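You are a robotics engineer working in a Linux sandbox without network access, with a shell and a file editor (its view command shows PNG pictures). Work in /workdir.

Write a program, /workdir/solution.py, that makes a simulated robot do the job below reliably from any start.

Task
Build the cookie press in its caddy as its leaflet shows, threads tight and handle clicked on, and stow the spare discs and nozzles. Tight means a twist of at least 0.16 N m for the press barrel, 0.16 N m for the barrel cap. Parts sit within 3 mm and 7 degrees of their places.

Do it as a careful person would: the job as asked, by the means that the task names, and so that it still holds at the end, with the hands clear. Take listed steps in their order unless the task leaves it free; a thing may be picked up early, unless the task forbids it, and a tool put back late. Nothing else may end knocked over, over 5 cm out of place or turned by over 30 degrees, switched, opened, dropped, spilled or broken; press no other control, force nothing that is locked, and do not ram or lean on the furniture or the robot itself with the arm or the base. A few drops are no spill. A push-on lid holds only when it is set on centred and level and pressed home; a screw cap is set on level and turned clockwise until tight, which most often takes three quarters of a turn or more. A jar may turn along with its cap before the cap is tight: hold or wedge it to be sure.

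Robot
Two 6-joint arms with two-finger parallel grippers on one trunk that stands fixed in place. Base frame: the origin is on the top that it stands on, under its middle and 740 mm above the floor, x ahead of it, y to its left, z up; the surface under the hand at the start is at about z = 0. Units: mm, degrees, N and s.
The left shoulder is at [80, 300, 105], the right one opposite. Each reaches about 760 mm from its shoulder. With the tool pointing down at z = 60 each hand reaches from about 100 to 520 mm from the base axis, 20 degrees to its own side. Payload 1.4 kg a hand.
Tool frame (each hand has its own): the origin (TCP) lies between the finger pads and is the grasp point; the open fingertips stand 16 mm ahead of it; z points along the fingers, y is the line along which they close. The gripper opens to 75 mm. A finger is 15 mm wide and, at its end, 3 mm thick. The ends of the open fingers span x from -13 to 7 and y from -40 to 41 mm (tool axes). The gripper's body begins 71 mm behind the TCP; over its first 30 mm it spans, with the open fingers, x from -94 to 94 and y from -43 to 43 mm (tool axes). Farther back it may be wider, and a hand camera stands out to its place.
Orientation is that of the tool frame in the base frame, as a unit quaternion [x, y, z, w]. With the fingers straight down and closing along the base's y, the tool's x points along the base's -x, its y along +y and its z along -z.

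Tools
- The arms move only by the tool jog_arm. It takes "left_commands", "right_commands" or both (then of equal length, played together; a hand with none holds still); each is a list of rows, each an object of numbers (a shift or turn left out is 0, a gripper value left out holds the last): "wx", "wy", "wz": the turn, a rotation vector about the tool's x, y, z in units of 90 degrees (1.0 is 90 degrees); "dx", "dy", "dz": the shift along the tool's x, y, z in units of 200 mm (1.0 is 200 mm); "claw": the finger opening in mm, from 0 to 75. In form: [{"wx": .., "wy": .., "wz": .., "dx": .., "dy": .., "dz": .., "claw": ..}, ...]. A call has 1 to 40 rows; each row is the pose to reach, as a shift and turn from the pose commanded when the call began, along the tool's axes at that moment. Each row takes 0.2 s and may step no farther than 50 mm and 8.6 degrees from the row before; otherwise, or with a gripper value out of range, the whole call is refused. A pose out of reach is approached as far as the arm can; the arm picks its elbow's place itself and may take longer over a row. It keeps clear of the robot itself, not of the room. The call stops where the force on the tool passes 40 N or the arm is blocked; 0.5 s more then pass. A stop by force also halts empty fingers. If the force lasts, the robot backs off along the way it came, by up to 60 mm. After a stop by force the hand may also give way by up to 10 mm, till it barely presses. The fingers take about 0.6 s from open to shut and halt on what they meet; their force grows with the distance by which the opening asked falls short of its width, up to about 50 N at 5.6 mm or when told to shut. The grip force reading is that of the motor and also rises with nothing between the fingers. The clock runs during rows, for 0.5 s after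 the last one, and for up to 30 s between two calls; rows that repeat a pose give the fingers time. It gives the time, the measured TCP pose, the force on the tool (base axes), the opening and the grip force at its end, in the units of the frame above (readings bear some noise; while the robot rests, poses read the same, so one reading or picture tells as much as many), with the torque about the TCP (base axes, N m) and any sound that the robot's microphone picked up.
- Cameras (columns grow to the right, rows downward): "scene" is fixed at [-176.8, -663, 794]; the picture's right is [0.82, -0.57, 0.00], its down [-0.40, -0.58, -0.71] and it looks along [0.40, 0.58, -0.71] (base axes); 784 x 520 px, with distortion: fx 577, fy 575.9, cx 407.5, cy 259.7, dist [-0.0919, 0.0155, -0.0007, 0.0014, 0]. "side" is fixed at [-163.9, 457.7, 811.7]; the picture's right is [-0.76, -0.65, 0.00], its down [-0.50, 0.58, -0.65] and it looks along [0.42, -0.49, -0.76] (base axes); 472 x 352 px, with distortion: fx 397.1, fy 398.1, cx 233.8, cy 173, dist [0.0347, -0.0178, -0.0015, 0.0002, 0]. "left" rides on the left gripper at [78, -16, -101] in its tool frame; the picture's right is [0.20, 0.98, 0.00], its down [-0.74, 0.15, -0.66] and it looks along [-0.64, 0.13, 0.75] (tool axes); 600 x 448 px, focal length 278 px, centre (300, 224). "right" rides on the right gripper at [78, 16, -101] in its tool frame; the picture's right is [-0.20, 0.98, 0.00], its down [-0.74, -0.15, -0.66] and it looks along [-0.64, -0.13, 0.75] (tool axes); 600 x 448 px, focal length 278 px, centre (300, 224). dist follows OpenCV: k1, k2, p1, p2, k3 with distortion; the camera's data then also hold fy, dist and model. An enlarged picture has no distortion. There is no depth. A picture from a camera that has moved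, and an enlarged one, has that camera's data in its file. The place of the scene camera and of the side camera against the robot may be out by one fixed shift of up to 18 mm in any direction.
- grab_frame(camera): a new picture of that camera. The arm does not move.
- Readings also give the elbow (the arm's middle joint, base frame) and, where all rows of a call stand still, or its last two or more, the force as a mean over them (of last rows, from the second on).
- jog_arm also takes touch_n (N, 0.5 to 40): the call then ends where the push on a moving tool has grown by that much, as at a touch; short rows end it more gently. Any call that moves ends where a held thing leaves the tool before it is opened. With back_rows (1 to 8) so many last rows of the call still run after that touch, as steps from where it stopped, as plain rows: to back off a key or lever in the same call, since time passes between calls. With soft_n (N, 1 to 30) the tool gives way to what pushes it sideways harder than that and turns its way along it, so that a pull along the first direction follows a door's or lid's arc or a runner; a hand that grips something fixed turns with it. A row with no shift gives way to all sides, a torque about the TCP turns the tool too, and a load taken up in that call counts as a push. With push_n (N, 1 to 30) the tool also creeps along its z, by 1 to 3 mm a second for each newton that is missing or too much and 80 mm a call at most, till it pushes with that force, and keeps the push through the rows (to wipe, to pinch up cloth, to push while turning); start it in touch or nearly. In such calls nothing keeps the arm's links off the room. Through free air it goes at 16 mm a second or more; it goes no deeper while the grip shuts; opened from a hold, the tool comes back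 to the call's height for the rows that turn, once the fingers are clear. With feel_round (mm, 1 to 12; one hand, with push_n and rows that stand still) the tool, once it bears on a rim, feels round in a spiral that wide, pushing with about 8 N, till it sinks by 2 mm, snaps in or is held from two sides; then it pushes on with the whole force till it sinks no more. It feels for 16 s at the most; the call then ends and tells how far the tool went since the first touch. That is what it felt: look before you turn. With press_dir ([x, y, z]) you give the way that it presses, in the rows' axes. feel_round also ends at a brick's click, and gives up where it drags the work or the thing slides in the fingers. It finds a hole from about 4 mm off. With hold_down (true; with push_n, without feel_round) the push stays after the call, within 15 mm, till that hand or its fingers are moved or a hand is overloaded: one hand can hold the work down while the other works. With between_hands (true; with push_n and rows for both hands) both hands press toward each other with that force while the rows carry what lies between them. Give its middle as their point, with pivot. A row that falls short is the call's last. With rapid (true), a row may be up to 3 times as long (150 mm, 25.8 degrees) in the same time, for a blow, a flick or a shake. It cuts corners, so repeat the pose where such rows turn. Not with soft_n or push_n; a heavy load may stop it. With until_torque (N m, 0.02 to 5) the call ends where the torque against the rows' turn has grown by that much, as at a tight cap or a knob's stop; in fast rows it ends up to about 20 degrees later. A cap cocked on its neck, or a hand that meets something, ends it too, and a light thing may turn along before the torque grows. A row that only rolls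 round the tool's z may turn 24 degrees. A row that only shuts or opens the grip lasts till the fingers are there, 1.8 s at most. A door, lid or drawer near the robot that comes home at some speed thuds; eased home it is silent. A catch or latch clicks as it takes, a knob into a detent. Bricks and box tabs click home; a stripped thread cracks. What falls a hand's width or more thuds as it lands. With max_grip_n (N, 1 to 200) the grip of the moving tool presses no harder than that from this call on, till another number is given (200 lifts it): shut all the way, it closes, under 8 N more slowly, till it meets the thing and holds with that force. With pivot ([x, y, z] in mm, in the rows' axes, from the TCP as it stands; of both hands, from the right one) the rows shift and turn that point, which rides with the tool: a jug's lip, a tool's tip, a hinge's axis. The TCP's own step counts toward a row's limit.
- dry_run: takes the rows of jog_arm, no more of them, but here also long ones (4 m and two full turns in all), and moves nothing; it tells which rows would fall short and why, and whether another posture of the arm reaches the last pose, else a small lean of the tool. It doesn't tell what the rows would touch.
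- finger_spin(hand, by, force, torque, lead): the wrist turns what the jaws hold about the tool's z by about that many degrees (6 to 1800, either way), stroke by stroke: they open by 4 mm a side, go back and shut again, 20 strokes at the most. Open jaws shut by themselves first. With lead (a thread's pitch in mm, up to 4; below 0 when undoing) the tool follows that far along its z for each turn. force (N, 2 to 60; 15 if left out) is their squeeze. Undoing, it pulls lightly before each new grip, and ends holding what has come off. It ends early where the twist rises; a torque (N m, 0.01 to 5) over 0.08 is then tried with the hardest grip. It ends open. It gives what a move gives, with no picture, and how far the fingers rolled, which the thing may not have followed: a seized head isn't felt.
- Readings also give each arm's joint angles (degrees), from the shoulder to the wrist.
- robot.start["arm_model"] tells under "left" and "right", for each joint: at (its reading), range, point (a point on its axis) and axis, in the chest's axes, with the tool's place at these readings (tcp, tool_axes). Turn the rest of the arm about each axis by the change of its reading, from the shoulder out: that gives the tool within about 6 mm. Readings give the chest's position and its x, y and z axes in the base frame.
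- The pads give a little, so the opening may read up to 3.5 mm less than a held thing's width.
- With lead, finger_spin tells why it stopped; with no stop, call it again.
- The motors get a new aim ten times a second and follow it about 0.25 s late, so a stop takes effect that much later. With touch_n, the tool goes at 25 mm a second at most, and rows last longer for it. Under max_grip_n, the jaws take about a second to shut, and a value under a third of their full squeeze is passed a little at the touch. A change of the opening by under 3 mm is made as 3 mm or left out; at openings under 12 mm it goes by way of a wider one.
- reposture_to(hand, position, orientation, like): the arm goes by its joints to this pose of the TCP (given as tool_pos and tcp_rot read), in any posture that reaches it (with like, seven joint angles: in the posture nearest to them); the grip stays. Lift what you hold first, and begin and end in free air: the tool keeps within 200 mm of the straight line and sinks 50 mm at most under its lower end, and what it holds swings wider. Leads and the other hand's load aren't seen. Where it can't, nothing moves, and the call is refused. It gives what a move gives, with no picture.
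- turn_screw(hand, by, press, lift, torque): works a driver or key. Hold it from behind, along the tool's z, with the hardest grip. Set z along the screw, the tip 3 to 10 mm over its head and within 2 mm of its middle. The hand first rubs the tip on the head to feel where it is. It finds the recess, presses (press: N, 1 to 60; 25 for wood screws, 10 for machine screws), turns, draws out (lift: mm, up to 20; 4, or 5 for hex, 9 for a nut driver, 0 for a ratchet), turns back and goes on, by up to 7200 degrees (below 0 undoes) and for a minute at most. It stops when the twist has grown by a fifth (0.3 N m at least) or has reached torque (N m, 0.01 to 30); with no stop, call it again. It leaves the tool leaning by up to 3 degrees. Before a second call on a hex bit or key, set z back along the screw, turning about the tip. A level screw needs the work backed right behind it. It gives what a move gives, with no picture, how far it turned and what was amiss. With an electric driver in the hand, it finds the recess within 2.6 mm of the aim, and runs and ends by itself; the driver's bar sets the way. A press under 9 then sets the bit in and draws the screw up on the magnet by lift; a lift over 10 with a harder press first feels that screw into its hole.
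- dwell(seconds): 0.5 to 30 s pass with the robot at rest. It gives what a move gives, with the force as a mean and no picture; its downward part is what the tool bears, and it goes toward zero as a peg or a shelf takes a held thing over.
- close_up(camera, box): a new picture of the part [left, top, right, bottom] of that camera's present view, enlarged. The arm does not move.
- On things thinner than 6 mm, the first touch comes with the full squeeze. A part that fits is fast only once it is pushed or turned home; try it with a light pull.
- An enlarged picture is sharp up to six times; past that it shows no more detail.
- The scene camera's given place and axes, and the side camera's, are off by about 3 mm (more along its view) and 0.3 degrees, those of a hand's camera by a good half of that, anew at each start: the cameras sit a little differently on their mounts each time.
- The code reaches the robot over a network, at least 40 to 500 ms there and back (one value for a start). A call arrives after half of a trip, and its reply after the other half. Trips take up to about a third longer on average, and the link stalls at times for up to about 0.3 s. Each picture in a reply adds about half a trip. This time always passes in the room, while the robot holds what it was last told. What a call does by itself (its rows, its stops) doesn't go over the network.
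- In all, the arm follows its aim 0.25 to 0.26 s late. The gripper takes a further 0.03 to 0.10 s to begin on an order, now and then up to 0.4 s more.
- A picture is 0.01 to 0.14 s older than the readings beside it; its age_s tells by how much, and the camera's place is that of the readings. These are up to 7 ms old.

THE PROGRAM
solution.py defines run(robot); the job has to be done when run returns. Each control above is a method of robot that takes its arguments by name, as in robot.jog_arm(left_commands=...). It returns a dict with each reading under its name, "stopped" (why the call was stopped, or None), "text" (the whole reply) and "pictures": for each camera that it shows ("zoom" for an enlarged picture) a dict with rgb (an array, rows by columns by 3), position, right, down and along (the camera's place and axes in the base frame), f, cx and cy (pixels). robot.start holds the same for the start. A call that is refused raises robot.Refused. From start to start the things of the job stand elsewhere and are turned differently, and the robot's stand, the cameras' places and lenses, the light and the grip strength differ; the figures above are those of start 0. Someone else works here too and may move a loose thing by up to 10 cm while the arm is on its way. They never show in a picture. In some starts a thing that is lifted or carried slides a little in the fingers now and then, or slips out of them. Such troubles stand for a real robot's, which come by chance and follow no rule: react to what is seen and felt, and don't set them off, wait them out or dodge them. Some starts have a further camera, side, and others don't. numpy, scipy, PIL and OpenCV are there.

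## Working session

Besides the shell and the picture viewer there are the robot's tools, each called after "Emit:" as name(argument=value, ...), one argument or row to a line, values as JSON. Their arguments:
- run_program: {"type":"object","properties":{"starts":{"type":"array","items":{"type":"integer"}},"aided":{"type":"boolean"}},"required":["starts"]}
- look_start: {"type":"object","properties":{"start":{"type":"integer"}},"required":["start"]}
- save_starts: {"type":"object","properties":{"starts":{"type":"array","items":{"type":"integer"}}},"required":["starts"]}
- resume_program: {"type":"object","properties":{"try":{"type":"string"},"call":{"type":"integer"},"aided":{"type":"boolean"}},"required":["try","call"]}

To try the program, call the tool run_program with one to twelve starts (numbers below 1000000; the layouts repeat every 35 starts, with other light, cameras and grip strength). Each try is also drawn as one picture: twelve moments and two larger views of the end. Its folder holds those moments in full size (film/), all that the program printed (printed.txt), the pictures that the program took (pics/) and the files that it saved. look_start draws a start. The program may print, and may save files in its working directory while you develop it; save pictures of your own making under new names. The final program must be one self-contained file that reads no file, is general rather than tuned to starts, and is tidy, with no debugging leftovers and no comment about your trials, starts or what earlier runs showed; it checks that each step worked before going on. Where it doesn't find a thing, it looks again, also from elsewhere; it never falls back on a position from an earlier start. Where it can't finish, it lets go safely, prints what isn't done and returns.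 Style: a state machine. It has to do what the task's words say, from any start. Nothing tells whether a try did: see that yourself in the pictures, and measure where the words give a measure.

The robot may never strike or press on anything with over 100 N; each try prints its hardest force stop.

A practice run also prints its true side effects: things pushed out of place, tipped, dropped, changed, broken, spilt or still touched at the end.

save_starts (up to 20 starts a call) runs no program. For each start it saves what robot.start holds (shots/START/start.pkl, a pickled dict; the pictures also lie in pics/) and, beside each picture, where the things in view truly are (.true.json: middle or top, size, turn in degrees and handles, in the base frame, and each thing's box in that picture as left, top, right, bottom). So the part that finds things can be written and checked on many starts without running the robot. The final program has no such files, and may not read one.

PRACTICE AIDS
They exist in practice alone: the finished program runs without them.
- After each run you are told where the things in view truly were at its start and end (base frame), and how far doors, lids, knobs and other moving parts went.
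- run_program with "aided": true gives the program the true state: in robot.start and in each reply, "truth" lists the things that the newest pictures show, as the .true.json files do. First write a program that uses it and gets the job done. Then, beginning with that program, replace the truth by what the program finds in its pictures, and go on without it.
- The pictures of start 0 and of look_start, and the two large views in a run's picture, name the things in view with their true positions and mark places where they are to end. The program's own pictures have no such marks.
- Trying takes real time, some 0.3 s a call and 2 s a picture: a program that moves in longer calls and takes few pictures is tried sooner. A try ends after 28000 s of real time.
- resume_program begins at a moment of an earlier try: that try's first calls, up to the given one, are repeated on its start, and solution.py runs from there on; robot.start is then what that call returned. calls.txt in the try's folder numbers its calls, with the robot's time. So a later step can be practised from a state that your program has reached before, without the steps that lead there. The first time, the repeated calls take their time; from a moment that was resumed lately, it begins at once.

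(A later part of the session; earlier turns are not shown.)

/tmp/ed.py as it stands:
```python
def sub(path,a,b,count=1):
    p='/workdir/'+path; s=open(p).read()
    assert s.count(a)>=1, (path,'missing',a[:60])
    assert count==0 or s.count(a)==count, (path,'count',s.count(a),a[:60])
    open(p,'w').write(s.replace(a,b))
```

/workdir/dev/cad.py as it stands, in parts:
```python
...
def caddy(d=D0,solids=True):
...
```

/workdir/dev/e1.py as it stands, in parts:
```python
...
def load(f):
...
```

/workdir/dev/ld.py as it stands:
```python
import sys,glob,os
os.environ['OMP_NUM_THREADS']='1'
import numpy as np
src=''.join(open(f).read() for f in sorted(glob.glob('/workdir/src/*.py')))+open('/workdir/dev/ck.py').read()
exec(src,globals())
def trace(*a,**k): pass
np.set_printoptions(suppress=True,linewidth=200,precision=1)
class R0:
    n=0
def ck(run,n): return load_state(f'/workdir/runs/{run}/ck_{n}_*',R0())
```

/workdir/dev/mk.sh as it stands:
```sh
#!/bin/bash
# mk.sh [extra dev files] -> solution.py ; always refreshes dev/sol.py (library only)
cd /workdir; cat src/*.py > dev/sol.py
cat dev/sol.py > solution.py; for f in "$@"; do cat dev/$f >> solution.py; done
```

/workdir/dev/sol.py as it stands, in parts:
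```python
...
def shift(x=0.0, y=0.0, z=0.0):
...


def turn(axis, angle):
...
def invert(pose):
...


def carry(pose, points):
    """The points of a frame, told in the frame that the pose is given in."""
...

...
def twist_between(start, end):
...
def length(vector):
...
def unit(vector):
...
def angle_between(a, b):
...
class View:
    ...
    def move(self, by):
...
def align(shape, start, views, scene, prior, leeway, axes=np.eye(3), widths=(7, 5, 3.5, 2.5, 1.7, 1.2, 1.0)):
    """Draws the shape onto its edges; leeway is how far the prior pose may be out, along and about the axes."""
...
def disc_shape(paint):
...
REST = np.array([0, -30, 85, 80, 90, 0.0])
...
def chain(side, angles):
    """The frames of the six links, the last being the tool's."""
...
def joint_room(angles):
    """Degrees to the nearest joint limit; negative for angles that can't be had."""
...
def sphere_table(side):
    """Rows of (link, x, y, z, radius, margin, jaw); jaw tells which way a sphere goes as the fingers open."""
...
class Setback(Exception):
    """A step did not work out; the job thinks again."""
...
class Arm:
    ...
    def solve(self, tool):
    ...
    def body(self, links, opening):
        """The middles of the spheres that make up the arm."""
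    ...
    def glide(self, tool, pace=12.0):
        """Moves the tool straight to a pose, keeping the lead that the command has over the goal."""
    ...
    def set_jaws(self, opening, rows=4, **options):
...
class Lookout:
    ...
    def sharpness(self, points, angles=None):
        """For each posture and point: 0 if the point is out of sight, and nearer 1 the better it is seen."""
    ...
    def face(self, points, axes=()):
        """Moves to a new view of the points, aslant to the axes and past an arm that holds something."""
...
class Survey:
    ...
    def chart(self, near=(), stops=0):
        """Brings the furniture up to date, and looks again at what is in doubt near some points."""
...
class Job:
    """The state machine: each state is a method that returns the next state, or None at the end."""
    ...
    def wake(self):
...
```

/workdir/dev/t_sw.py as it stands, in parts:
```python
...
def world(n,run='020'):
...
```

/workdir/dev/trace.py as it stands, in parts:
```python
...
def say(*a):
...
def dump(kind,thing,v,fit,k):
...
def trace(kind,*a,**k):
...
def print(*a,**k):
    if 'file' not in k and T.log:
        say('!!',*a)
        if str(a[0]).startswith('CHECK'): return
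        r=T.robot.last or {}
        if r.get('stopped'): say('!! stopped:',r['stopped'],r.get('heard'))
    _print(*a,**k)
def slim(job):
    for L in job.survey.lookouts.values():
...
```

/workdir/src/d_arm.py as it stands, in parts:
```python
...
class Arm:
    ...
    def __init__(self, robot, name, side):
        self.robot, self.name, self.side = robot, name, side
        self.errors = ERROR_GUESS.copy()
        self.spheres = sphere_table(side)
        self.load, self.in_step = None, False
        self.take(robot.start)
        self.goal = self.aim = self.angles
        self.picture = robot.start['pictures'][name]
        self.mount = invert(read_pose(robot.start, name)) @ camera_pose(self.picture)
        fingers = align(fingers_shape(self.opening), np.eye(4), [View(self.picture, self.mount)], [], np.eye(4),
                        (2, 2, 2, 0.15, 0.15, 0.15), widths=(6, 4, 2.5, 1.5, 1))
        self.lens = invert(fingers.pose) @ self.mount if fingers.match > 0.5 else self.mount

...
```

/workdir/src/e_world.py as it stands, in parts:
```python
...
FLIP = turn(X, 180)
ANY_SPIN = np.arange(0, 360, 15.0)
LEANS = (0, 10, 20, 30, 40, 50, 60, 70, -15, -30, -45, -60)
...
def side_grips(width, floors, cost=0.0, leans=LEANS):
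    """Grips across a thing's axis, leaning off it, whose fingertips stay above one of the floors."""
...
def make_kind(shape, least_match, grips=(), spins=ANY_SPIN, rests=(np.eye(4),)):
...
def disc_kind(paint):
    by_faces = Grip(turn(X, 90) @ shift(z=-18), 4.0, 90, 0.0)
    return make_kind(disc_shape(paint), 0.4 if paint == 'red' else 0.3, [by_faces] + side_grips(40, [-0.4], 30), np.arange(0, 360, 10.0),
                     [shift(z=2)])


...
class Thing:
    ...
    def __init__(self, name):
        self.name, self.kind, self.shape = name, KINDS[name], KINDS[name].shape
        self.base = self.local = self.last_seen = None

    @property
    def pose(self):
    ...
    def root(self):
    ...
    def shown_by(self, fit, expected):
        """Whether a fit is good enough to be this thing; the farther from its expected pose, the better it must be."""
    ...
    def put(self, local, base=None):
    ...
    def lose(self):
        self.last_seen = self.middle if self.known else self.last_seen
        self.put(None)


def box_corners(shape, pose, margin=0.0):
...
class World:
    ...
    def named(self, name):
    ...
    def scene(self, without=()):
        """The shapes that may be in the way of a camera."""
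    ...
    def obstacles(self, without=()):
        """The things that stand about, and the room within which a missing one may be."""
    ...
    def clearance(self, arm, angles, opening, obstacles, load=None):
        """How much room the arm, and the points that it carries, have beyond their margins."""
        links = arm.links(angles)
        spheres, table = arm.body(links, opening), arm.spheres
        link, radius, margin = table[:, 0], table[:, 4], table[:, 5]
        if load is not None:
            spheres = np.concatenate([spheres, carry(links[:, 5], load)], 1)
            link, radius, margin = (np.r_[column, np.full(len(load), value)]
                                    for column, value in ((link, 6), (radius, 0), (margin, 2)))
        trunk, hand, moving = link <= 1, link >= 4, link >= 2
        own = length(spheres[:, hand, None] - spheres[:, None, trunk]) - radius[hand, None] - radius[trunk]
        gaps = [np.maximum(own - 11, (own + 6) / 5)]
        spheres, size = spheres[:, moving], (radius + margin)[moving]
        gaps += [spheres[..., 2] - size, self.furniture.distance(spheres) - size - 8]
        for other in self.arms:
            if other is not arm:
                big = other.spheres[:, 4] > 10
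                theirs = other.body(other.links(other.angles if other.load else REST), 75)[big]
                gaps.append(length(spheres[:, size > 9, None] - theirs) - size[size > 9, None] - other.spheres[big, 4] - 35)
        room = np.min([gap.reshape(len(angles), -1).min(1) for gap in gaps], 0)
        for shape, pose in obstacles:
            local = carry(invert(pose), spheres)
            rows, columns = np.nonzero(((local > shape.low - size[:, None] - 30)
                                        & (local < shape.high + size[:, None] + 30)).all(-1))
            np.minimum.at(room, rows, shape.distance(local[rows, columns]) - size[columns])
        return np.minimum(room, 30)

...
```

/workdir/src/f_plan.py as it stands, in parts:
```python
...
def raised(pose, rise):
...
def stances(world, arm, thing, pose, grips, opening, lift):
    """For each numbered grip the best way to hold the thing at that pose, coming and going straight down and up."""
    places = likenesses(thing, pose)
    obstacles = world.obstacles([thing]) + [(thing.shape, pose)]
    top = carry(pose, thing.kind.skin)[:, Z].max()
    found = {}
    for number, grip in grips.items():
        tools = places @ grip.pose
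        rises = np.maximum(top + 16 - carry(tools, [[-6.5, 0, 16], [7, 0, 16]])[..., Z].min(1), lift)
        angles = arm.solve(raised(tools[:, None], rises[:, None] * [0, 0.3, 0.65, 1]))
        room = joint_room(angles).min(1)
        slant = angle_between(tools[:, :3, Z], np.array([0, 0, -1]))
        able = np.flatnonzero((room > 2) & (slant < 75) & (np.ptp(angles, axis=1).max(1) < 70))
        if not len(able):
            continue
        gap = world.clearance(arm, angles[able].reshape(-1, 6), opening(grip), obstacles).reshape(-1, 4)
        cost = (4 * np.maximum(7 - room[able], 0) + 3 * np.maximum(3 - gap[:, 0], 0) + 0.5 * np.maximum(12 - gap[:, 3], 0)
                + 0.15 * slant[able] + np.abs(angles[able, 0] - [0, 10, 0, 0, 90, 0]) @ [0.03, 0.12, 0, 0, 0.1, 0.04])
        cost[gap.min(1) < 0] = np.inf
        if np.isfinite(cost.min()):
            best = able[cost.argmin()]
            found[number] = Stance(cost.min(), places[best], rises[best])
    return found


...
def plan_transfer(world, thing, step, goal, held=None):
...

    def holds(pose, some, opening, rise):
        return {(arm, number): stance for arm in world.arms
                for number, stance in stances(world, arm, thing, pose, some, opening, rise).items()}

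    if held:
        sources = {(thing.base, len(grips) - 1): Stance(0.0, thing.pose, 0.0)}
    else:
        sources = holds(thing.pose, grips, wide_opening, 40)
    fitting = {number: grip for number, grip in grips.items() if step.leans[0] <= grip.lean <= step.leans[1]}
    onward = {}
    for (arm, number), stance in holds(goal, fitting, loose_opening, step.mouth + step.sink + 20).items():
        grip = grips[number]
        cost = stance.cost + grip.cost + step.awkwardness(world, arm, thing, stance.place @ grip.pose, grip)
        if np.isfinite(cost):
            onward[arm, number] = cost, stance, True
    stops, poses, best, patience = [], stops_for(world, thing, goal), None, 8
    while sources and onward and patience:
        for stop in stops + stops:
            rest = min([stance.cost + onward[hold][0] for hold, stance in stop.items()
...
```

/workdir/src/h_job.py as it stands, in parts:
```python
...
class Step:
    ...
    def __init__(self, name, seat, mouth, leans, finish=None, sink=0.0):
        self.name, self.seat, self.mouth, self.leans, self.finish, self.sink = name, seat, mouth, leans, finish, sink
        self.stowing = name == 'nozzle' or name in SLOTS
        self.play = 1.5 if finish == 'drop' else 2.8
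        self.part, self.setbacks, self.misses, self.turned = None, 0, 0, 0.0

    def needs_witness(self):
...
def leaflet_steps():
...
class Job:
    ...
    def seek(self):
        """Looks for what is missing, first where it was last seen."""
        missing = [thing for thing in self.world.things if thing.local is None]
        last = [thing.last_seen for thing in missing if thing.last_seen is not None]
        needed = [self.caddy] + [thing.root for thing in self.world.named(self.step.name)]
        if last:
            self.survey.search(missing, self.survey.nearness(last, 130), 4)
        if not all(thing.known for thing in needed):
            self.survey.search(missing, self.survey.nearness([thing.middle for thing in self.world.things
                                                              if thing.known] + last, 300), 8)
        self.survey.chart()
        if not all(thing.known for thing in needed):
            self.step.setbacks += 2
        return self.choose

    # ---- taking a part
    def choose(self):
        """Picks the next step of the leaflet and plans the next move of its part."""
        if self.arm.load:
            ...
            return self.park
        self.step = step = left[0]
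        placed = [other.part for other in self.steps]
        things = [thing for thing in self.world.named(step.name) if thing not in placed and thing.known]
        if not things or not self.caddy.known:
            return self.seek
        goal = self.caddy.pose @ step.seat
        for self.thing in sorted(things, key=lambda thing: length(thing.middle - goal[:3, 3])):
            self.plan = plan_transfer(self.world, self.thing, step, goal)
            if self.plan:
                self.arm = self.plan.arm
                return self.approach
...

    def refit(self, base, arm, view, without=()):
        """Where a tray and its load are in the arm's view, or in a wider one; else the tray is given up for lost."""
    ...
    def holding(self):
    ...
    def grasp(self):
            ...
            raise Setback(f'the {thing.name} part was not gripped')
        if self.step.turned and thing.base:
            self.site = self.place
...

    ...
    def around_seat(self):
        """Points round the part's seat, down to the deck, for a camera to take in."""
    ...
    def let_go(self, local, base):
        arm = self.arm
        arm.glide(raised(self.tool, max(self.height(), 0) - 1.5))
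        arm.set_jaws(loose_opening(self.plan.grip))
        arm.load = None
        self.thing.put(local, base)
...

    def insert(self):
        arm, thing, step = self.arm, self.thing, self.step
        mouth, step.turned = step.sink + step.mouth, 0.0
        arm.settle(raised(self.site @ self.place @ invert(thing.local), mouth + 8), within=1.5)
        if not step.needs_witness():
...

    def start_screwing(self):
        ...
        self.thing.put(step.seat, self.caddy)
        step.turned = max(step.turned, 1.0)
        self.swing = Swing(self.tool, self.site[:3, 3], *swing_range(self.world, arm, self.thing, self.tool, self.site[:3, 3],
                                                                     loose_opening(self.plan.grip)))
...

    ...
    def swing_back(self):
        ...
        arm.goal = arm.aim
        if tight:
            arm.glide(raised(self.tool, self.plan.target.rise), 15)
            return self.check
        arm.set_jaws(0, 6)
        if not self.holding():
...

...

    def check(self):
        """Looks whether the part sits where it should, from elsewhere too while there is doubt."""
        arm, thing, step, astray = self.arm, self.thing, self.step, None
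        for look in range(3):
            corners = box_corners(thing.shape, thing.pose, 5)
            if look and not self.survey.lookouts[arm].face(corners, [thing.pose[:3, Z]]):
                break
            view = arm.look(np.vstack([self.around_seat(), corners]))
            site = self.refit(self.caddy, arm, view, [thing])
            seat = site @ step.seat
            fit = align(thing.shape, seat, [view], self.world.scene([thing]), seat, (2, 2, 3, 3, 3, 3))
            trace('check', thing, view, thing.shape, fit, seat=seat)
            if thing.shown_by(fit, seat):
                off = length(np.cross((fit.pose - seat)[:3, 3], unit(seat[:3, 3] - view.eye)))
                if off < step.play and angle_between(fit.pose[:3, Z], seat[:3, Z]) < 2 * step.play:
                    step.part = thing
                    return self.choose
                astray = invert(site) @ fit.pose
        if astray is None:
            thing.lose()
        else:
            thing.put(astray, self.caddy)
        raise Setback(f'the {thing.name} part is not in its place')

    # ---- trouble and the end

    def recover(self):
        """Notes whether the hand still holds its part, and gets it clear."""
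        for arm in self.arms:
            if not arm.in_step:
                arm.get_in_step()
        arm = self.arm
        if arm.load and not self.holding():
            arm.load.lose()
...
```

```bash
cd /workdir; cat > /tmp/e2.py <<'EOF'
exec(open('/tmp/ed.py').read())
sub('src/e_world.py','''        self.base = self.local = self.last_seen = None
''','''        self.base = self.local = self.last_seen = self.last_place = None
''')
sub('src/e_world.py','''        self.last_seen = self.middle if self.known else self.last_seen
        self.put(None)
''','''        if self.known:
            self.last_seen, self.last_place = self.middle, (self.local, self.base) if self.standing else None
        self.put(None)
''')
sub('src/f_plan.py','''        sources = holds(thing.pose, grips, wide_opening, 40)
''','''        sources = holds(thing.pose, grips, wide_opening, max(step.lift, 40) if thing.root.name == 'caddy' else 40)
''')
sub('src/f_plan.py','step.mouth + step.sink + 20).items()','step.lift).items()')
sub('src/h_job.py','''        self.part, self.setbacks, self.misses, self.turned = None, 0, 0, 0.0
''','''        self.lift = sink + mouth + 20
        self.part, self.setbacks, self.misses, self.turned = None, 0, 0, 0.0
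        self.loose = self.sought = False
''')
sub('src/h_job.py','''        self.survey.chart()
        if not all(thing.known for thing in needed):
            self.step.setbacks += 2
        return self.choose
''','''        if not all(thing.known for thing in needed):
            self.step.setbacks += 2
        for thing in missing:
            if thing.local is None and thing.last_place:
                thing.put(*thing.last_place)
        self.survey.chart()
        return self.choose
''')
sub('src/h_job.py','''        goal = self.caddy.pose @ step.seat
        for self.thing in sorted(things, key=lambda thing: length(thing.middle - goal[:3, 3])):
''','''        goal = self.caddy.pose @ step.seat
        for self.thing in sorted(things, key=lambda thing: length(thing.pose[:3, 3] - goal[:3, 3])):
            if self.thing.local is step.seat and not step.loose:
                return self.check
''')
sub('src/h_job.py','if self.step.turned and thing.base:','if self.step.loose and thing.local is self.step.seat:')
sub('src/h_job.py','''        step.turned = max(step.turned, 1.0)
''','''        step.loose = True
''')
sub('src/h_job.py','''        if tight:
            arm.glide(raised(self.tool, self.plan.target.rise), 15)
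''','''        if tight:
            self.step.loose = False
            arm.glide(raised(self.tool, self.plan.target.rise), 15)
''')
a=open('/workdir/src/h_job.py').read()
i=a.index('    def check(self):'); k=a.index('    # ---- trouble and the end')
new='''    def check(self):
        """Looks whether the part sits where it should, from elsewhere too while there is doubt."""
        arm, thing, step, astray = self.arm, self.thing, self.step, None
        lookout = self.survey.lookouts[arm]
        for look in range(3):
            corners = box_corners(thing.shape, thing.pose, 5)
            points = np.vstack([self.around_seat(), corners])
            if (look or lookout.sharpness(points, arm.angles[None]).mean() < 0.3) and not lookout.face(points, [thing.pose[:3, Z]]):
                break
            view = arm.look(points)
            site = self.refit(self.caddy, arm, view, [thing])
            view.move(self.caddy.pose @ invert(site))
            seat = thing.pose
            fit = align(thing.shape, seat, [view], self.world.scene([thing]), seat, (2, 2, 3, 3, 3, 3))
            trace('check', thing, view, thing.shape, fit, seat=seat)
            if thing.shown_by(fit, seat):
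                off = length(np.cross((fit.pose - seat)[:3, 3], unit(seat[:3, 3] - view.eye)))
                if off < step.play and angle_between(fit.pose[:3, Z], seat[:3, Z]) < 2 * step.play:
                    step.part = thing
                    return self.choose
                astray = invert(self.caddy.pose) @ fit.pose
        if astray is not None:
            thing.put(astray, self.caddy)
        elif step.sought:
            print(f'The {thing.name} part went in by feel and lies nowhere else, but is hard to see.')
            step.part = thing
            return self.choose
        else:
            thing.lose()
            step.sought = True
        raise Setback(f'the {thing.name} part is not in its place')

'''
open('/workdir/src/h_job.py','w').write(a[:i]+new+a[k:])
sub('src/h_job.py','''        mouth, step.turned = step.sink + step.mouth, 0.0
''','''        mouth, step.turned, step.sought = step.sink + step.mouth, 0.0, False
''')
EOF
python /tmp/e2.py; cat > dev/rs.py <<'EOF'

import glob as _g
RESUME=open('/workdir/dev/resume.txt').read().strip()
_ls=load_state
def load_state(path,robot):
    job=_ls(path,robot)
    for s,n in zip(job.steps,leaflet_steps()):
        for k,v in vars(n).items():
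            if k not in vars(s) or k in('mouth','leans','lift','play'): setattr(s,k,v)
    for t in job.world.things: t.__dict__.setdefault('last_place',None)
    return job
EOF
ls runs/025_start1/ck*; echo '/workdir/runs/025_start1/ck_225_choose_barrel*' > dev/resume.txt; dev/mk.sh ck.py trace.py rs.py
```

```text
runs/025_start1/ck_104_choose_ring.pkl
runs/025_start1/ck_127_choose_red.pkl
runs/025_start1/ck_145_choose_barrel.pkl
runs/025_start1/ck_169_choose_barrel.pkl
runs/025_start1/ck_225_choose_barrel.pkl
runs/025_start1/ck_260_choose_plunger.pkl
runs/025_start1/ck_263_choose_plunger.pkl
runs/025_start1/ck_29_take_stock_green.pkl
runs/025_start1/ck_304_choose_plunger.pkl
runs/025_start1/ck_341_choose_plunger.pkl
runs/025_start1/ck_375_choose_plunger.pkl
runs/025_start1/ck_413_choose_plunger.pkl
runs/025_start1/ck_79_choose_green.pkl
```

Emit:
resume_program(
  try="025_start1",
  call=225,
  aided=true,
)

```text
start 1: the program ran to its end; ended at 737 s after 83 calls; force stops 0; side effects: none; picture: runs/026_start1/film.png
truly, at the start (base frame, mm): cookie press caddy middle [283.0, -197.0, 14.0], turned -89.0 degrees; six-sided foot ring middle [348.0, -412.0, 14.0], turned -57.0 degrees; red pattern disc middle [325.0, 65.0, 18.0], turned -100.0 degrees; green pattern disc middle [413.0, 18.0, 26.0], turned -100.0 degrees; blue pattern disc middle [379.0, 85.0, 26.0], turned -100.0 degrees; yellow pattern disc middle [369.0, 25.0, 26.0], turned -100.0 degrees; purple pattern disc middle [424.0, 77.0, 26.0], turned -100.0 degrees; plunger middle [332.0, -618.0, 80.0], turned -138.0 degrees; icing nozzle middle [111.0, -139.0, 20.0], turned 158.0 degrees; icing nozzle middle [385.0, 193.0, 20.0], turned 92.0 degrees; icing nozzle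 middle [220.0, 58.0, 20.0], turned 77.0 degrees; icing nozzle middle [183.0, -290.0, 20.0], turned 129.0 degrees; press barrel middle [417.0, -209.0, 25.0], turned 6.0 degrees; barrel cap middle [143.0, -381.0, 9.0], turned -32.0 degrees; plunger handle middle [207.0, -591.0, 14.0], turned -153.0 degrees; square post middle [370.0, 370.0, 93.0], turned -90.0 degrees
truly, at the end (base frame, mm): cookie press caddy middle [283.0, -197.0, 14.0], turned -89.0 degrees; six-sided foot ring middle [283.0, -197.0, 28.0], turned -30.0 degrees; red pattern disc middle [284.0, -197.0, 41.0], turned -39.0 degrees; green pattern disc middle [413.0, 18.0, 26.0], turned -100.0 degrees; blue pattern disc middle [379.0, 85.0, 26.0], turned -100.0 degrees; yellow pattern disc middle [369.0, 25.0, 26.0], turned -100.0 degrees; purple pattern disc middle [424.0, 77.0, 26.0], turned -100.0 degrees; plunger middle [284.0, -197.0, 123.0], turned -58.0 degrees; icing nozzle middle [111.0, -139.0, 20.0], turned 158.0 degrees; icing nozzle middle [385.0, 193.0, 20.0], turned 92.0 degrees; icing nozzle middle [220.0, 58.0, 20.0], turned 77.0 degrees; icing nozzle middle [183.0, -290.0, 20.0], turned 129.0 degrees; press barrel middle [283.0, -197.0, 95.0], turned -127.0 degrees; barrel cap middle [143.0, -381.0, 9.0], turned -32.0 degrees; plunger handle middle [207.0, -591.0, 14.0], turned -153.0 degrees; square post middle [370.0, 370.0, 93.0], turned -90.0 degrees
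Setback: the right arm was stopped
Setback: the right arm was stopped
Setback: the right arm was stopped
Setback: the right arm was stopped
Setback: the right arm was stopped
Setback: the right arm was stopped
Setback: the right arm was stopped
Setback: the right arm was stopped
Not done: green, blue, yellow, purple, nozzle, nozzle, nozzle, nozzle, cap, handle
```

```bash
cd /workdir; sed 's/  */ /g; s/\[ /[/g' runs/026_start1/log.txt | grep -v -E 'down [0-9]+\.0' | cut -c1-260 | sed -n '1,60p'
```

```text
0 clock 23:58:14
225 == choose barrel t=577.5 real=737
225 == approach plunger t=577.5 real=738
225 plan plunger right lean 40 final 34 from [325. -618.3 0. ]
227 [0] approach plunger m=0.83 moved [-0.1 1.6 -1.1] err [-2.9 -1.9 -1.1] tilt 0 incaddy [421.8 41.6 80. ]
227 == grasp plunger t=None real=749
237 grasp 8.6 [-0.4 0.7 0.7 -0.2 0.1 -0. ]
238 == bring plunger t=601.4 real=768
239 == witness plunger t=607.8 real=777
241 [1] refit caddy m=0.73 moved [-1.7 -0.6 0.7 -0.2 -0.1 0.1] 
243 [2] refit caddy m=0.76 moved [-1.9 0.9 -0.5 0.1 -0. 0.3] 
244 [3] in hand plunger m=0.82 moved [2.3 -0.1 -0.1 -0.5 0.6 -0. ] err [0.3 1. 1.8] tilt 1 incaddy [1.1 5. 253. ]
244 == insert plunger t=627.3 real=812
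259 down -5.0 [-0. -0.4 1.3 0.3 -0.5 -0.2] [0.7 -0.2 3.7] 
259 == release plunger t=648.9 real=852
262 == check plunger t=655.0 real=861
264 [4] refit caddy m=0.66 moved [0. 0.9 0.7 0.5 -0.4 0.1] 
264 [5] check plunger m=0.77 off [0.1 0.1 0.6 0.1 0.3 -0. ] err [-0.5 -0. 0.6] tilt 0 incaddy [0. 1. 123.]
264 == choose plunger t=None real=868
264 !! CHECKPOINT choose_plunger call 264
264 == approach cap t=None real=868
264 plan cap right lean 20 final 62 from [137.3 -380.8 0. ]
266 [6] approach cap m=0.85 moved [-1.2 0.5 -3.3] err [-3.3 -3.4 -3.3] tilt 0 incaddy [181.5 -143.2 9. ]
266 == grasp cap t=None real=880
267 !! Setback: the right arm was stopped
267 == recover cap t=669.7 real=881
269 == choose cap t=673.0 real=884
269 !! CHECKPOINT choose_cap call 269
269 == approach cap t=673.0 real=884
269 plan cap right lean 20 final 62 from [136.1 -380.3 0. ]
271 [7] approach cap m=0.85 moved [0.3 0.1 -3.5] err [-3. -3.3 -3.5] tilt 0 incaddy [181.5 -143.2 9. ]
271 == grasp cap t=None real=888
272 !! Setback: the right arm was stopped
272 == recover cap t=678.1 real=889
274 == choose cap t=681.2 real=893
274 !! CHECKPOINT choose_cap call 274
274 == approach cap t=681.2 real=893
274 plan cap right lean 20 final 62 from [136.4 -380.2 0. ]
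276 [8] approach cap m=0.86 moved [-0.2 -0.2 -3.5] err [-3.2 -3.6 -3.5] tilt 0 incaddy [181.5 -143.2 9. ]
276 == grasp cap t=None real=898
277 !! Setback: the right arm was stopped
277 == recover cap t=686.2 real=900
279 == choose cap t=689.3 real=903
279 !! CHECKPOINT choose_cap call 279
279 == approach cap t=689.3 real=903
279 plan cap right lean 20 final 62 from [136.2 -380.5 0. ]
281 [9] approach cap m=0.85 moved [0.2 0.1 -3.5] err [-3. -3.5 -3.5] tilt 0 incaddy [181.5 -143.2 9. ]
281 == grasp cap t=None real=906
282 !! Setback: the right arm was stopped
282 == recover cap t=694.3 real=908
284 == choose cap t=697.5 real=912
284 !! CHECKPOINT choose_cap call 284
284 == approach cap t=697.5 real=912
284 plan cap right lean 20 final 62 from [136.3 -380.4 0. ]
286 [10] approach cap m=0.85 moved [-0.1 0.2 -3.4] err [-3.1 -3.2 -3.4] tilt 0 incaddy [181.5 -143.2 9. ]
286 == grasp cap t=None real=917
287 !! Setback: the right arm was stopped
287 == recover cap t=703.1 real=919
289 == choose cap t=705.5 real=922
289 !! CHECKPOINT choose_cap call 289
```

```bash
cd /workdir; ls runs/026_start1 | grep -v -E '^d[0-9]|^ck_'; sed -n '263,270p' runs/026_start1/calls.txt | cut -c1-400; grep -rn "out of reach" --include=printed.txt --include=log.txt runs | head -5 | cut -c1-600
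```

```text
calls.txt
film
film.png
log.txt
pics
printed.txt
solution.py
263 658.8 s jog_arm
264 659.2 s close_up
265 667.9 s jog_arm
266 668.3 s close_up
267 669.7 s jog_arm
268 670.8 s reposture_to
269 673.0 s jog_arm
270 676.1 s jog_arm
runs/003_start0/printed.txt:26:right hand out of reach, approached as far as the arm can: row 1 (row 1: joint 4 at its end (1 is at the shoulder); short by 15.0 mm and 0.0 degrees)
runs/003_start0/printed.txt:30:chest axes: [[1.0, 0.0, 0.0], [0.0, 1.0, 0.0], [0.0, 0.0, 1.0]] dict_keys(['stopped', 'text', 'time_s', 'left_tool_pos', 'left_tcp_rot', 'left_ft_force', 'left_torque', 'left_opening', 'left_gripper_force', 'left_joint angles', 'left_elbow', 'right_tool_pos', 'right_tcp_rot', 'right_ft_force', 'right_torque', 'right_opening', 'right_gripper_force', 'right_joint angles', 'right_elbow', 'right hand out of reach, approached as far as the arm can', "left joints allow a turn about the tool's z of", "right joints allow a turn about the tool's z of", 'chest position', '
```

```bash
cd /workdir; cat > dev/selfc.py <<'EOF'

import pickle
def trace(*a,**k): pass
def run(robot):
    job=Job(robot); out=[]; rng=np.random.default_rng(1)
    job.wake()
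    for arm in job.arms:
        arm.errors[:]=0
        for opening in (75,12):
            arm.set_jaws(opening)
            A=rng.uniform([-20,-80,95,20,35,-115],[20,5,175,87,145,115],(40000,6))
            links=arm.links(A); S=arm.body(links,opening); T_=arm.spheres; hand=T_[:,0]>=4; trunk=T_[:,0]<=1
            own=np.concatenate([(length(s[:,hand,None]-s[:,None,trunk])-T_[hand,4,None]-T_[trunk,4]).min((1,2)) for s in np.array_split(S,80)])
            ok=(own>-25)&(own<45)&(links[:,5,2,3]>20)&(links[:,5,2,2]<-0.3)
            for q,o in list(zip(A[ok],own[ok]))[:(170 if arm.side<0 else 50)]:
                step=invert(chain(arm.side,arm.aim)[5])@chain(arm.side,q)[5]
                row=dict(zip(('dx','dy','dz','wx','wy','wz'),(twist_between(np.eye(4),step)/np.repeat([200,90],3)).tolist()))
                r=robot.dry_run(**{arm.name+'_commands':[row]})
                out.append((arm.side,opening,q,o,r['text']))
    pickle.dump(out,open('self.pkl','wb')); print(out[0][-1]); print(out[1][-1])
EOF
dev/mk.sh selfc.py
```

```text
(no output)
```

Emit:
run_program(
  starts=[1],
)

```text
start 1: the program ran to its end; ended at 189 s after 448 calls; force stops 0; side effects: none; picture: runs/027_start1/film.png
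truly, at the start (base frame, mm): cookie press caddy middle [283.0, -197.0, 14.0], turned -89.0 degrees; six-sided foot ring middle [348.0, -412.0, 14.0], turned -57.0 degrees; red pattern disc middle [325.0, 65.0, 18.0], turned -100.0 degrees; green pattern disc middle [413.0, 18.0, 26.0], turned -100.0 degrees; blue pattern disc middle [379.0, 85.0, 26.0], turned -100.0 degrees; yellow pattern disc middle [369.0, 25.0, 26.0], turned -100.0 degrees; purple pattern disc middle [424.0, 77.0, 26.0], turned -100.0 degrees; plunger middle [332.0, -618.0, 80.0], turned -138.0 degrees; icing nozzle middle [111.0, -139.0, 20.0], turned 158.0 degrees; icing nozzle middle [385.0, 193.0, 20.0], turned 92.0 degrees; icing nozzle middle [220.0, 58.0, 20.0], turned 77.0 degrees; icing nozzle middle [183.0, -290.0, 20.0], turned 129.0 degrees; press barrel middle [417.0, -209.0, 25.0], turned 6.0 degrees; barrel cap middle [143.0, -381.0, 9.0], turned -32.0 degrees; plunger handle middle [207.0, -591.0, 14.0], turned -153.0 degrees; square post middle [370.0, 370.0, 93.0], turned -90.0 degrees
truly, at the end (base frame, mm): cookie press caddy middle [283.0, -197.0, 14.0], turned -89.0 degrees; six-sided foot ring middle [348.0, -412.0, 14.0], turned -57.0 degrees; red pattern disc middle [325.0, 65.0, 18.0], turned -100.0 degrees; green pattern disc middle [413.0, 18.0, 26.0], turned -100.0 degrees; blue pattern disc middle [379.0, 85.0, 26.0], turned -100.0 degrees; yellow pattern disc middle [369.0, 25.0, 26.0], turned -100.0 degrees; purple pattern disc middle [424.0, 77.0, 26.0], turned -100.0 degrees; plunger middle [332.0, -618.0, 80.0], turned -138.0 degrees; icing nozzle middle [111.0, -139.0, 20.0], turned 158.0 degrees; icing nozzle middle [385.0, 193.0, 20.0], turned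 92.0 degrees; icing nozzle middle [220.0, 58.0, 20.0], turned 77.0 degrees; icing nozzle middle [183.0, -290.0, 20.0], turned 129.0 degrees; press barrel middle [417.0, -209.0, 25.0], turned 6.0 degrees; barrel cap middle [143.0, -381.0, 9.0], turned -32.0 degrees; plunger handle middle [207.0, -591.0, 14.0], turned -153.0 degrees; square post middle [370.0, 370.0, 93.0], turned -90.0 degrees
left hand would fall short: row 1 (row 1: the arm would meet the robot's body; short by 17.0 mm and 7.0 degrees; no clear posture reaches the last pose from here; it does with the tool turned by [-3.0, 15.0, 2.0] degrees about the base axes)
left hand would fall short: row 1 (row 1: joint 4 at its end (1 is at the shoulder); short by 233.0 mm and 101.0 degrees; no clear posture reaches the last pose from here; it does with the tool turned by [-5.0, 23.0, -19.0] degrees about the base axes)
```

```bash
cd /workdir/dev; export OMP_NUM_THREADS=1; cat > q2.py <<'EOF'
from ld import *
import re,collections
out=pickle.load(open('../runs/027_start1/self.pkl','rb'))
print(collections.Counter(re.sub(r'[-\d.]+','#',t)[:90] for *_,t in out).most_common(8))
def cls(t): return 'body' if 'body' in t or 'itself' in t else 'ok' if 'short' not in t else 'other'
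for lo in range(-25,45,10):
    c=collections.Counter(cls(t) for s,op,q,o,t in out if lo<=o<lo+10); print(lo,dict(c))
EOF
python q2.py
```

```text
[('every row is in reach', 269), ("right hand would fall short: row # (row #: the arm would meet the robot's body; short by #", 86), ('right hand would fall short: row # (row #: joint # at its end (# is at the shoulder); shor', 49), ("left hand would fall short: row # (row #: the arm would meet the robot's body; short by # ", 21), ('left hand would fall short: row # (row #: joint # at its end (# is at the shoulder); short', 13), ("left hand would fall short: row # (row #: the arm can't take that pose from this posture; ", 2)]
-25 {'body': 39, 'other': 17}
-15 {'body': 49, 'other': 12, 'ok': 10}
-5 {'ok': 43, 'other': 11, 'body': 16}
5 {'ok': 51, 'other': 7, 'body': 2}
15 {'ok': 53, 'other': 9, 'body': 1}
25 {'ok': 57, 'other': 4}
35 {'ok': 55, 'other': 4}
```

```bash
cd /workdir/dev; export OMP_NUM_THREADS=1; cat >> q2.py <<'EOF'
print()
rows=[]
for s,op,q,o,t in out:
    c=cls(t)
    if c=='other': continue
    T_=sphere_table(s); links=chain(s,q); local=T_[:,1:4]+T_[:,6:]*[0,op/2,0]
    S=np.concatenate([carry(links[i],local[T_[:,0]==i]) for i in range(6)]); hand=np.flatnonzero(T_[:,0]>=4); trunk=np.flatnonzero(T_[:,0]<=1)
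    D=length(S[hand,None]-S[trunk])-T_[hand,4,None]-T_[trunk,4]; i,k=np.unravel_index(D.argmin(),D.shape)
    rows.append((c,o,tuple(T_[hand[i],[0,1,3,4]].astype(int)),tuple(T_[trunk[k],[0,3]].astype(int)),op))
g=collections.defaultdict(list)
for c,o,h,k,op in rows: g[('cam' if h[1]>55 else 'fing' if h[2]>-70 and h[0]==5 else 'body' if h[0]==5 else 'wrist',k)].append((round(o),c))
for key in sorted(g):
    v=g[key]; b=sorted(o for o,c in v if c=='body'); k=sorted(o for o,c in v if c=='ok')
    print(key[0],tuple(map(int,key[1])),'body max',b[-5:],'ok min',k[:5])
EOF
python q2.py | tail -n +9
```

```text
body (0, 0) body max [0, 0, 2, 7, 15] ok min [-15, -6, -5, -4, -4]
cam (0, -85) body max [-17, 0, 1] ok min []
cam (0, 0) body max [-5, -4, 0, 1, 3] ok min [-7, -5, -4, -2, -2]
cam (1, 50) body max [-23, -13, -7, -5] ok min [2, 6, 7, 10, 18]
cam (1, 86) body max [-22, -21, -16, -15, -5] ok min [1, 13, 14, 21, 22]
cam (1, 122) body max [-12] ok min [3, 5, 22, 25, 30]
cam (1, 158) body max [] ok min [45]
fing (0, -85) body max [0] ok min [5]
fing (0, 0) body max [-5, -5, -4, -1, 4] ok min [0, 2, 3, 3, 3]
wrist (0, 0) body max [-11, -9, -8, 0, 9] ok min [-11, -10, -10, -5, -5]
```

```bash
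cd /workdir; cat > /tmp/e3.py <<'EOF'
exec(open('/tmp/ed.py').read())
sub('src/e_world.py','''        links = arm.links(angles)
        spheres, table = arm.body(links, opening), arm.spheres
        link, radius, margin = table[:, 0], table[:, 4], table[:, 5]
        if load is not None:
            spheres = np.concatenate([spheres, carry(links[:, 5], load)], 1)
            link, radius, margin = (np.r_[column, np.full(len(load), value)]
                                    for column, value in ((link, 6), (radius, 0), (margin, 2)))
        trunk, hand, moving = link <= 1, link >= 4, link >= 2
        own = length(spheres[:, hand, None] - spheres[:, None, trunk]) - radius[hand, None] - radius[trunk]
        gaps = [np.maximum(own - 11, (own + 6) / 5)]
''','''        load = np.zeros((0, 3)) if load is None else load
        spheres, as_read = (np.concatenate([arm.body(links, opening), carry(links[:, 5], load)], 1)
                            for links in (arm.links(angles), chain(arm.side, angles)))
        link, radius, margin = np.vstack([arm.spheres[:, [0, 4, 5]], np.tile([6, 0, 2], (len(load), 1))]).T
        trunk, hand, moving = link <= 1, link >= 4, link >= 2
        own = length(as_read[:, hand, None] - as_read[:, None, trunk]) - radius[hand, None] - radius[trunk]
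        gaps = [np.maximum(own - 12, (own - 4) / 4)]
''')
EOF
python /tmp/e3.py; cd dev; export OMP_NUM_THREADS=1; cat > q1.py <<'EOF'
from ld import *
j=ck('024_start28',458); w=j.world; th=w.named('plunger')[0]; print(th.pose[:3,3])
for a in w.arms: a.angles=REST.copy()
for arm in w.arms:
  for grip in side_grips(10,[142,132],leans=range(20,75,5)):
    places=th.pose@turn(Z,np.arange(0,360,5.)); tools=places@grip.pose; top=160
    rises=np.maximum(top+16-carry(tools,[[-6.5,0,16],[7,0,16]])[...,Z].min(1),40)
    ang=arm.solve(raised(tools[:,None],rises[:,None]*[0,.3,.65,1])); room=joint_room(ang).min(1)
    ok=np.flatnonzero(room>2)
    if len(ok):
        A=ang[ok].reshape(-1,6); g=w.clearance(arm,A,40,w.obstacles([th])+[(th.shape,th.pose)]).reshape(-1,4).min(1)
        b=g.argmax()
        if g[b]>-45: print(arm.name,grip.lean,round(grip.pose[2,3]),len(ok),'gap',g[b].round(1),'room',room[ok[b]].round(1),ang[ok[b],0])
EOF
python q1.py
```

```text
[ 147.6 -353.     0. ]
left 60 156 8 gap -42.2 room 34.1 [80.1 44.9 52.  23.2 79.  -0.3]
left 65 155 13 gap -38.1 room 52.3 [82.8 40.  64.6 10.3 90.1  5.9]
left 70 154 16 gap -35.2 room 63.4 [82.8 37.2 73.5 -0.9 90.4  5.7]
left 60 146 8 gap -39.0 room 37.3 [80.2 44.6 54.8 20.7 79.  -0.3]
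left 65 145 14 gap -32.8 room 54.1 [82.8 40.1 66.6  8.1 90.1  5.9]
left 70 144 16 gap -29.7 room 59.9 [77.  40.2 70.9  0.1 66.1 -3.5]
right 35 159 5 gap 10.6 room 2.3 [-17.5 -57.3 128.4  80.3 101.7  23.2]
right 40 159 5 gap 12.0 room 2.6 [ -7.6 -61.4 130.1  80.5 109.2  30.6]
right 45 158 3 gap 2.3 room 5.1 [ -4.8 -67.3 132.2  78.6 109.9  26.9]
right 50 158 1 gap -4.2 room 11.5 [-40.4 -74.6 135.   73.7  81.4  -2.8]
right 30 149 3 gap 1.3 room 2.2 [-27.3 -54.5 129.4  79.3  93.   11.2]
right 35 149 5 gap 5.8 room 3.1 [-17.6 -58.7 131.1  79.  101.7  23.2]
right 40 149 5 gap 6.2 room 3.3 [ -7.7 -62.8 132.7  79.3 109.1  30.5]
right 45 148 3 gap 0.7 room 5.8 [ -5.  -68.9 134.8  77.7 109.8  26.8]
right 50 148 1 gap -6.1 room 11.7 [-44.3 -76.3 137.3  73.4  78.5  -5.4]
```

```bash
cd /workdir; cat > /tmp/e4.py <<'EOF'
exec(open('/tmp/ed.py').read())
sub('src/e_world.py','ANY_SPIN = np.arange(0, 360, 15.0)','ANY_SPIN = np.arange(0, 360, 5.0)')
sub('src/e_world.py','''    return make_kind(disc_shape(paint), 0.4 if paint == 'red' else 0.3, [by_faces] + side_grips(40, [-0.4], 30), np.arange(0, 360, 10.0),
                     [shift(z=2)])
''','''    return make_kind(disc_shape(paint), 0.4 if paint == 'red' else 0.3, [by_faces] + side_grips(40, [-0.4], 30),
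                     rests=[shift(z=2)])
''')
sub('src/f_plan.py','''        if not len(able):
            continue
''','''        if not len(able):
            continue
        able = able[::1 + len(able) // 17]
''')
sub('src/f_plan.py','''        cost[gap.min(1) < 0] = np.inf
''','''        for trouble in arm.troubles:
            cost += 30 * np.exp(-(length(angles[able] - trouble).min(1) / 20) ** 2)
        cost[gap.min(1) < 0] = np.inf
''')
sub('src/d_arm.py','self.load, self.in_step = None, False','self.load, self.in_step, self.troubles = None, False, []')
sub('src/h_job.py','''        arm = self.arm
        if arm.load and not self.holding():
''','''        arm = self.arm
        arm.troubles = arm.troubles[-3:] + [arm.angles]
        if arm.load and not self.holding():
''')
sub('src/h_job.py','''        self.step = step = left[0]
''','''        if left[0] is not self.step:
            for arm in self.arms:
                arm.troubles = []
        self.step = step = left[0]
''')
sub('dev/rs.py',"    return job","    for a in job.arms: a.__dict__.setdefault('troubles',[])\n    return job")
sub('dev/trace.py',"        if r.get('stopped'): say('!! stopped:',r['stopped'],r.get('heard'))","        if r.get('stopped'): say('!! stopped:',r['stopped'],r.get('heard'))\n        for key in r:\n            if 'out of reach' in key: say('!! short:',str(r[key])[:160])")
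EOF
python /tmp/e4.py; dev/mk.sh ck.py trace.py rs.py; cd dev; export OMP_NUM_THREADS=1; (time python n2.py 28 1 6) 2>&1 | tail -7
```

```text
28 bar:r-60>r10 plu:r40 cap:r30 han:r30
1 bar:r90>r50>r10 24s plu:r40 cap:r0>r30 han:r30
6 noz:NONE bar:r50>r20 plu:r40 cap:r30 han:r30

real	0m58.688s
user	0m58.024s
sys	0m0.449s
```

Emit:
resume_program(
  try="025_start1",
  call=225,
  aided=true,
)

```text
start 1: the program ran to its end; ended at 1167 s after 305 calls; force stops 0; side effects: none; picture: runs/028_start1/film.png
truly, at the start (base frame, mm): cookie press caddy middle [283.0, -197.0, 14.0], turned -89.0 degrees; six-sided foot ring middle [348.0, -412.0, 14.0], turned -57.0 degrees; red pattern disc middle [325.0, 65.0, 18.0], turned -100.0 degrees; green pattern disc middle [413.0, 18.0, 26.0], turned -100.0 degrees; blue pattern disc middle [379.0, 85.0, 26.0], turned -100.0 degrees; yellow pattern disc middle [369.0, 25.0, 26.0], turned -100.0 degrees; purple pattern disc middle [424.0, 77.0, 26.0], turned -100.0 degrees; plunger middle [332.0, -618.0, 80.0], turned -138.0 degrees; icing nozzle middle [111.0, -139.0, 20.0], turned 158.0 degrees; icing nozzle middle [385.0, 193.0, 20.0], turned 92.0 degrees; icing nozzle middle [220.0, 58.0, 20.0], turned 77.0 degrees; icing nozzle middle [183.0, -290.0, 20.0], turned 129.0 degrees; press barrel middle [417.0, -209.0, 25.0], turned 6.0 degrees; barrel cap middle [143.0, -381.0, 9.0], turned -32.0 degrees; plunger handle middle [207.0, -591.0, 14.0], turned -153.0 degrees; square post middle [370.0, 370.0, 93.0], turned -90.0 degrees
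truly, at the end (base frame, mm): cookie press caddy middle [240.0, -193.0, 14.0], turned -107.0 degrees; six-sided foot ring middle [280.0, -324.0, 28.0], turned 125.0 degrees; green pattern disc middle [413.0, 18.0, 26.0], turned -100.0 degrees; blue pattern disc middle [379.0, 85.0, 26.0], turned -100.0 degrees; yellow pattern disc middle [369.0, 25.0, 26.0], turned -100.0 degrees; purple pattern disc middle [424.0, 77.0, 26.0], turned -100.0 degrees; plunger middle [358.0, -269.0, 26.0], turned -55.0 degrees; icing nozzle middle [111.0, -139.0, 20.0], turned 158.0 degrees; icing nozzle middle [385.0, 193.0, 20.0], turned 92.0 degrees; icing nozzle middle [220.0, 58.0, 20.0], turned 77.0 degrees; icing nozzle middle [150.0, -280.0, 20.0], turned 126.0 degrees; press barrel middle [335.0, -286.0, 27.0], turned 126.0 degrees; barrel cap middle [384.0, -251.0, 27.0], turned 125.0 degrees; plunger handle middle [425.0, -222.0, 25.0], turned -55.0 degrees; square post middle [370.0, 370.0, 93.0], turned -90.0 degrees; screw knob middle [230.0, 370.0, 14.0], turned -90.0 degrees
Setback: the right arm was stopped on its way
Setback: row 1 steps farther than a row can; nothing moved
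Setback: the handle did not click
Setback: the handle did not click
Setback: the handle did not click
Setback: the handle did not click
Setback: the handle did not click
Setback: the handle did not click
Setback: the handle did not click
Not done: green, blue, yellow, purple, nozzle, nozzle, nozzle, nozzle, handle
```

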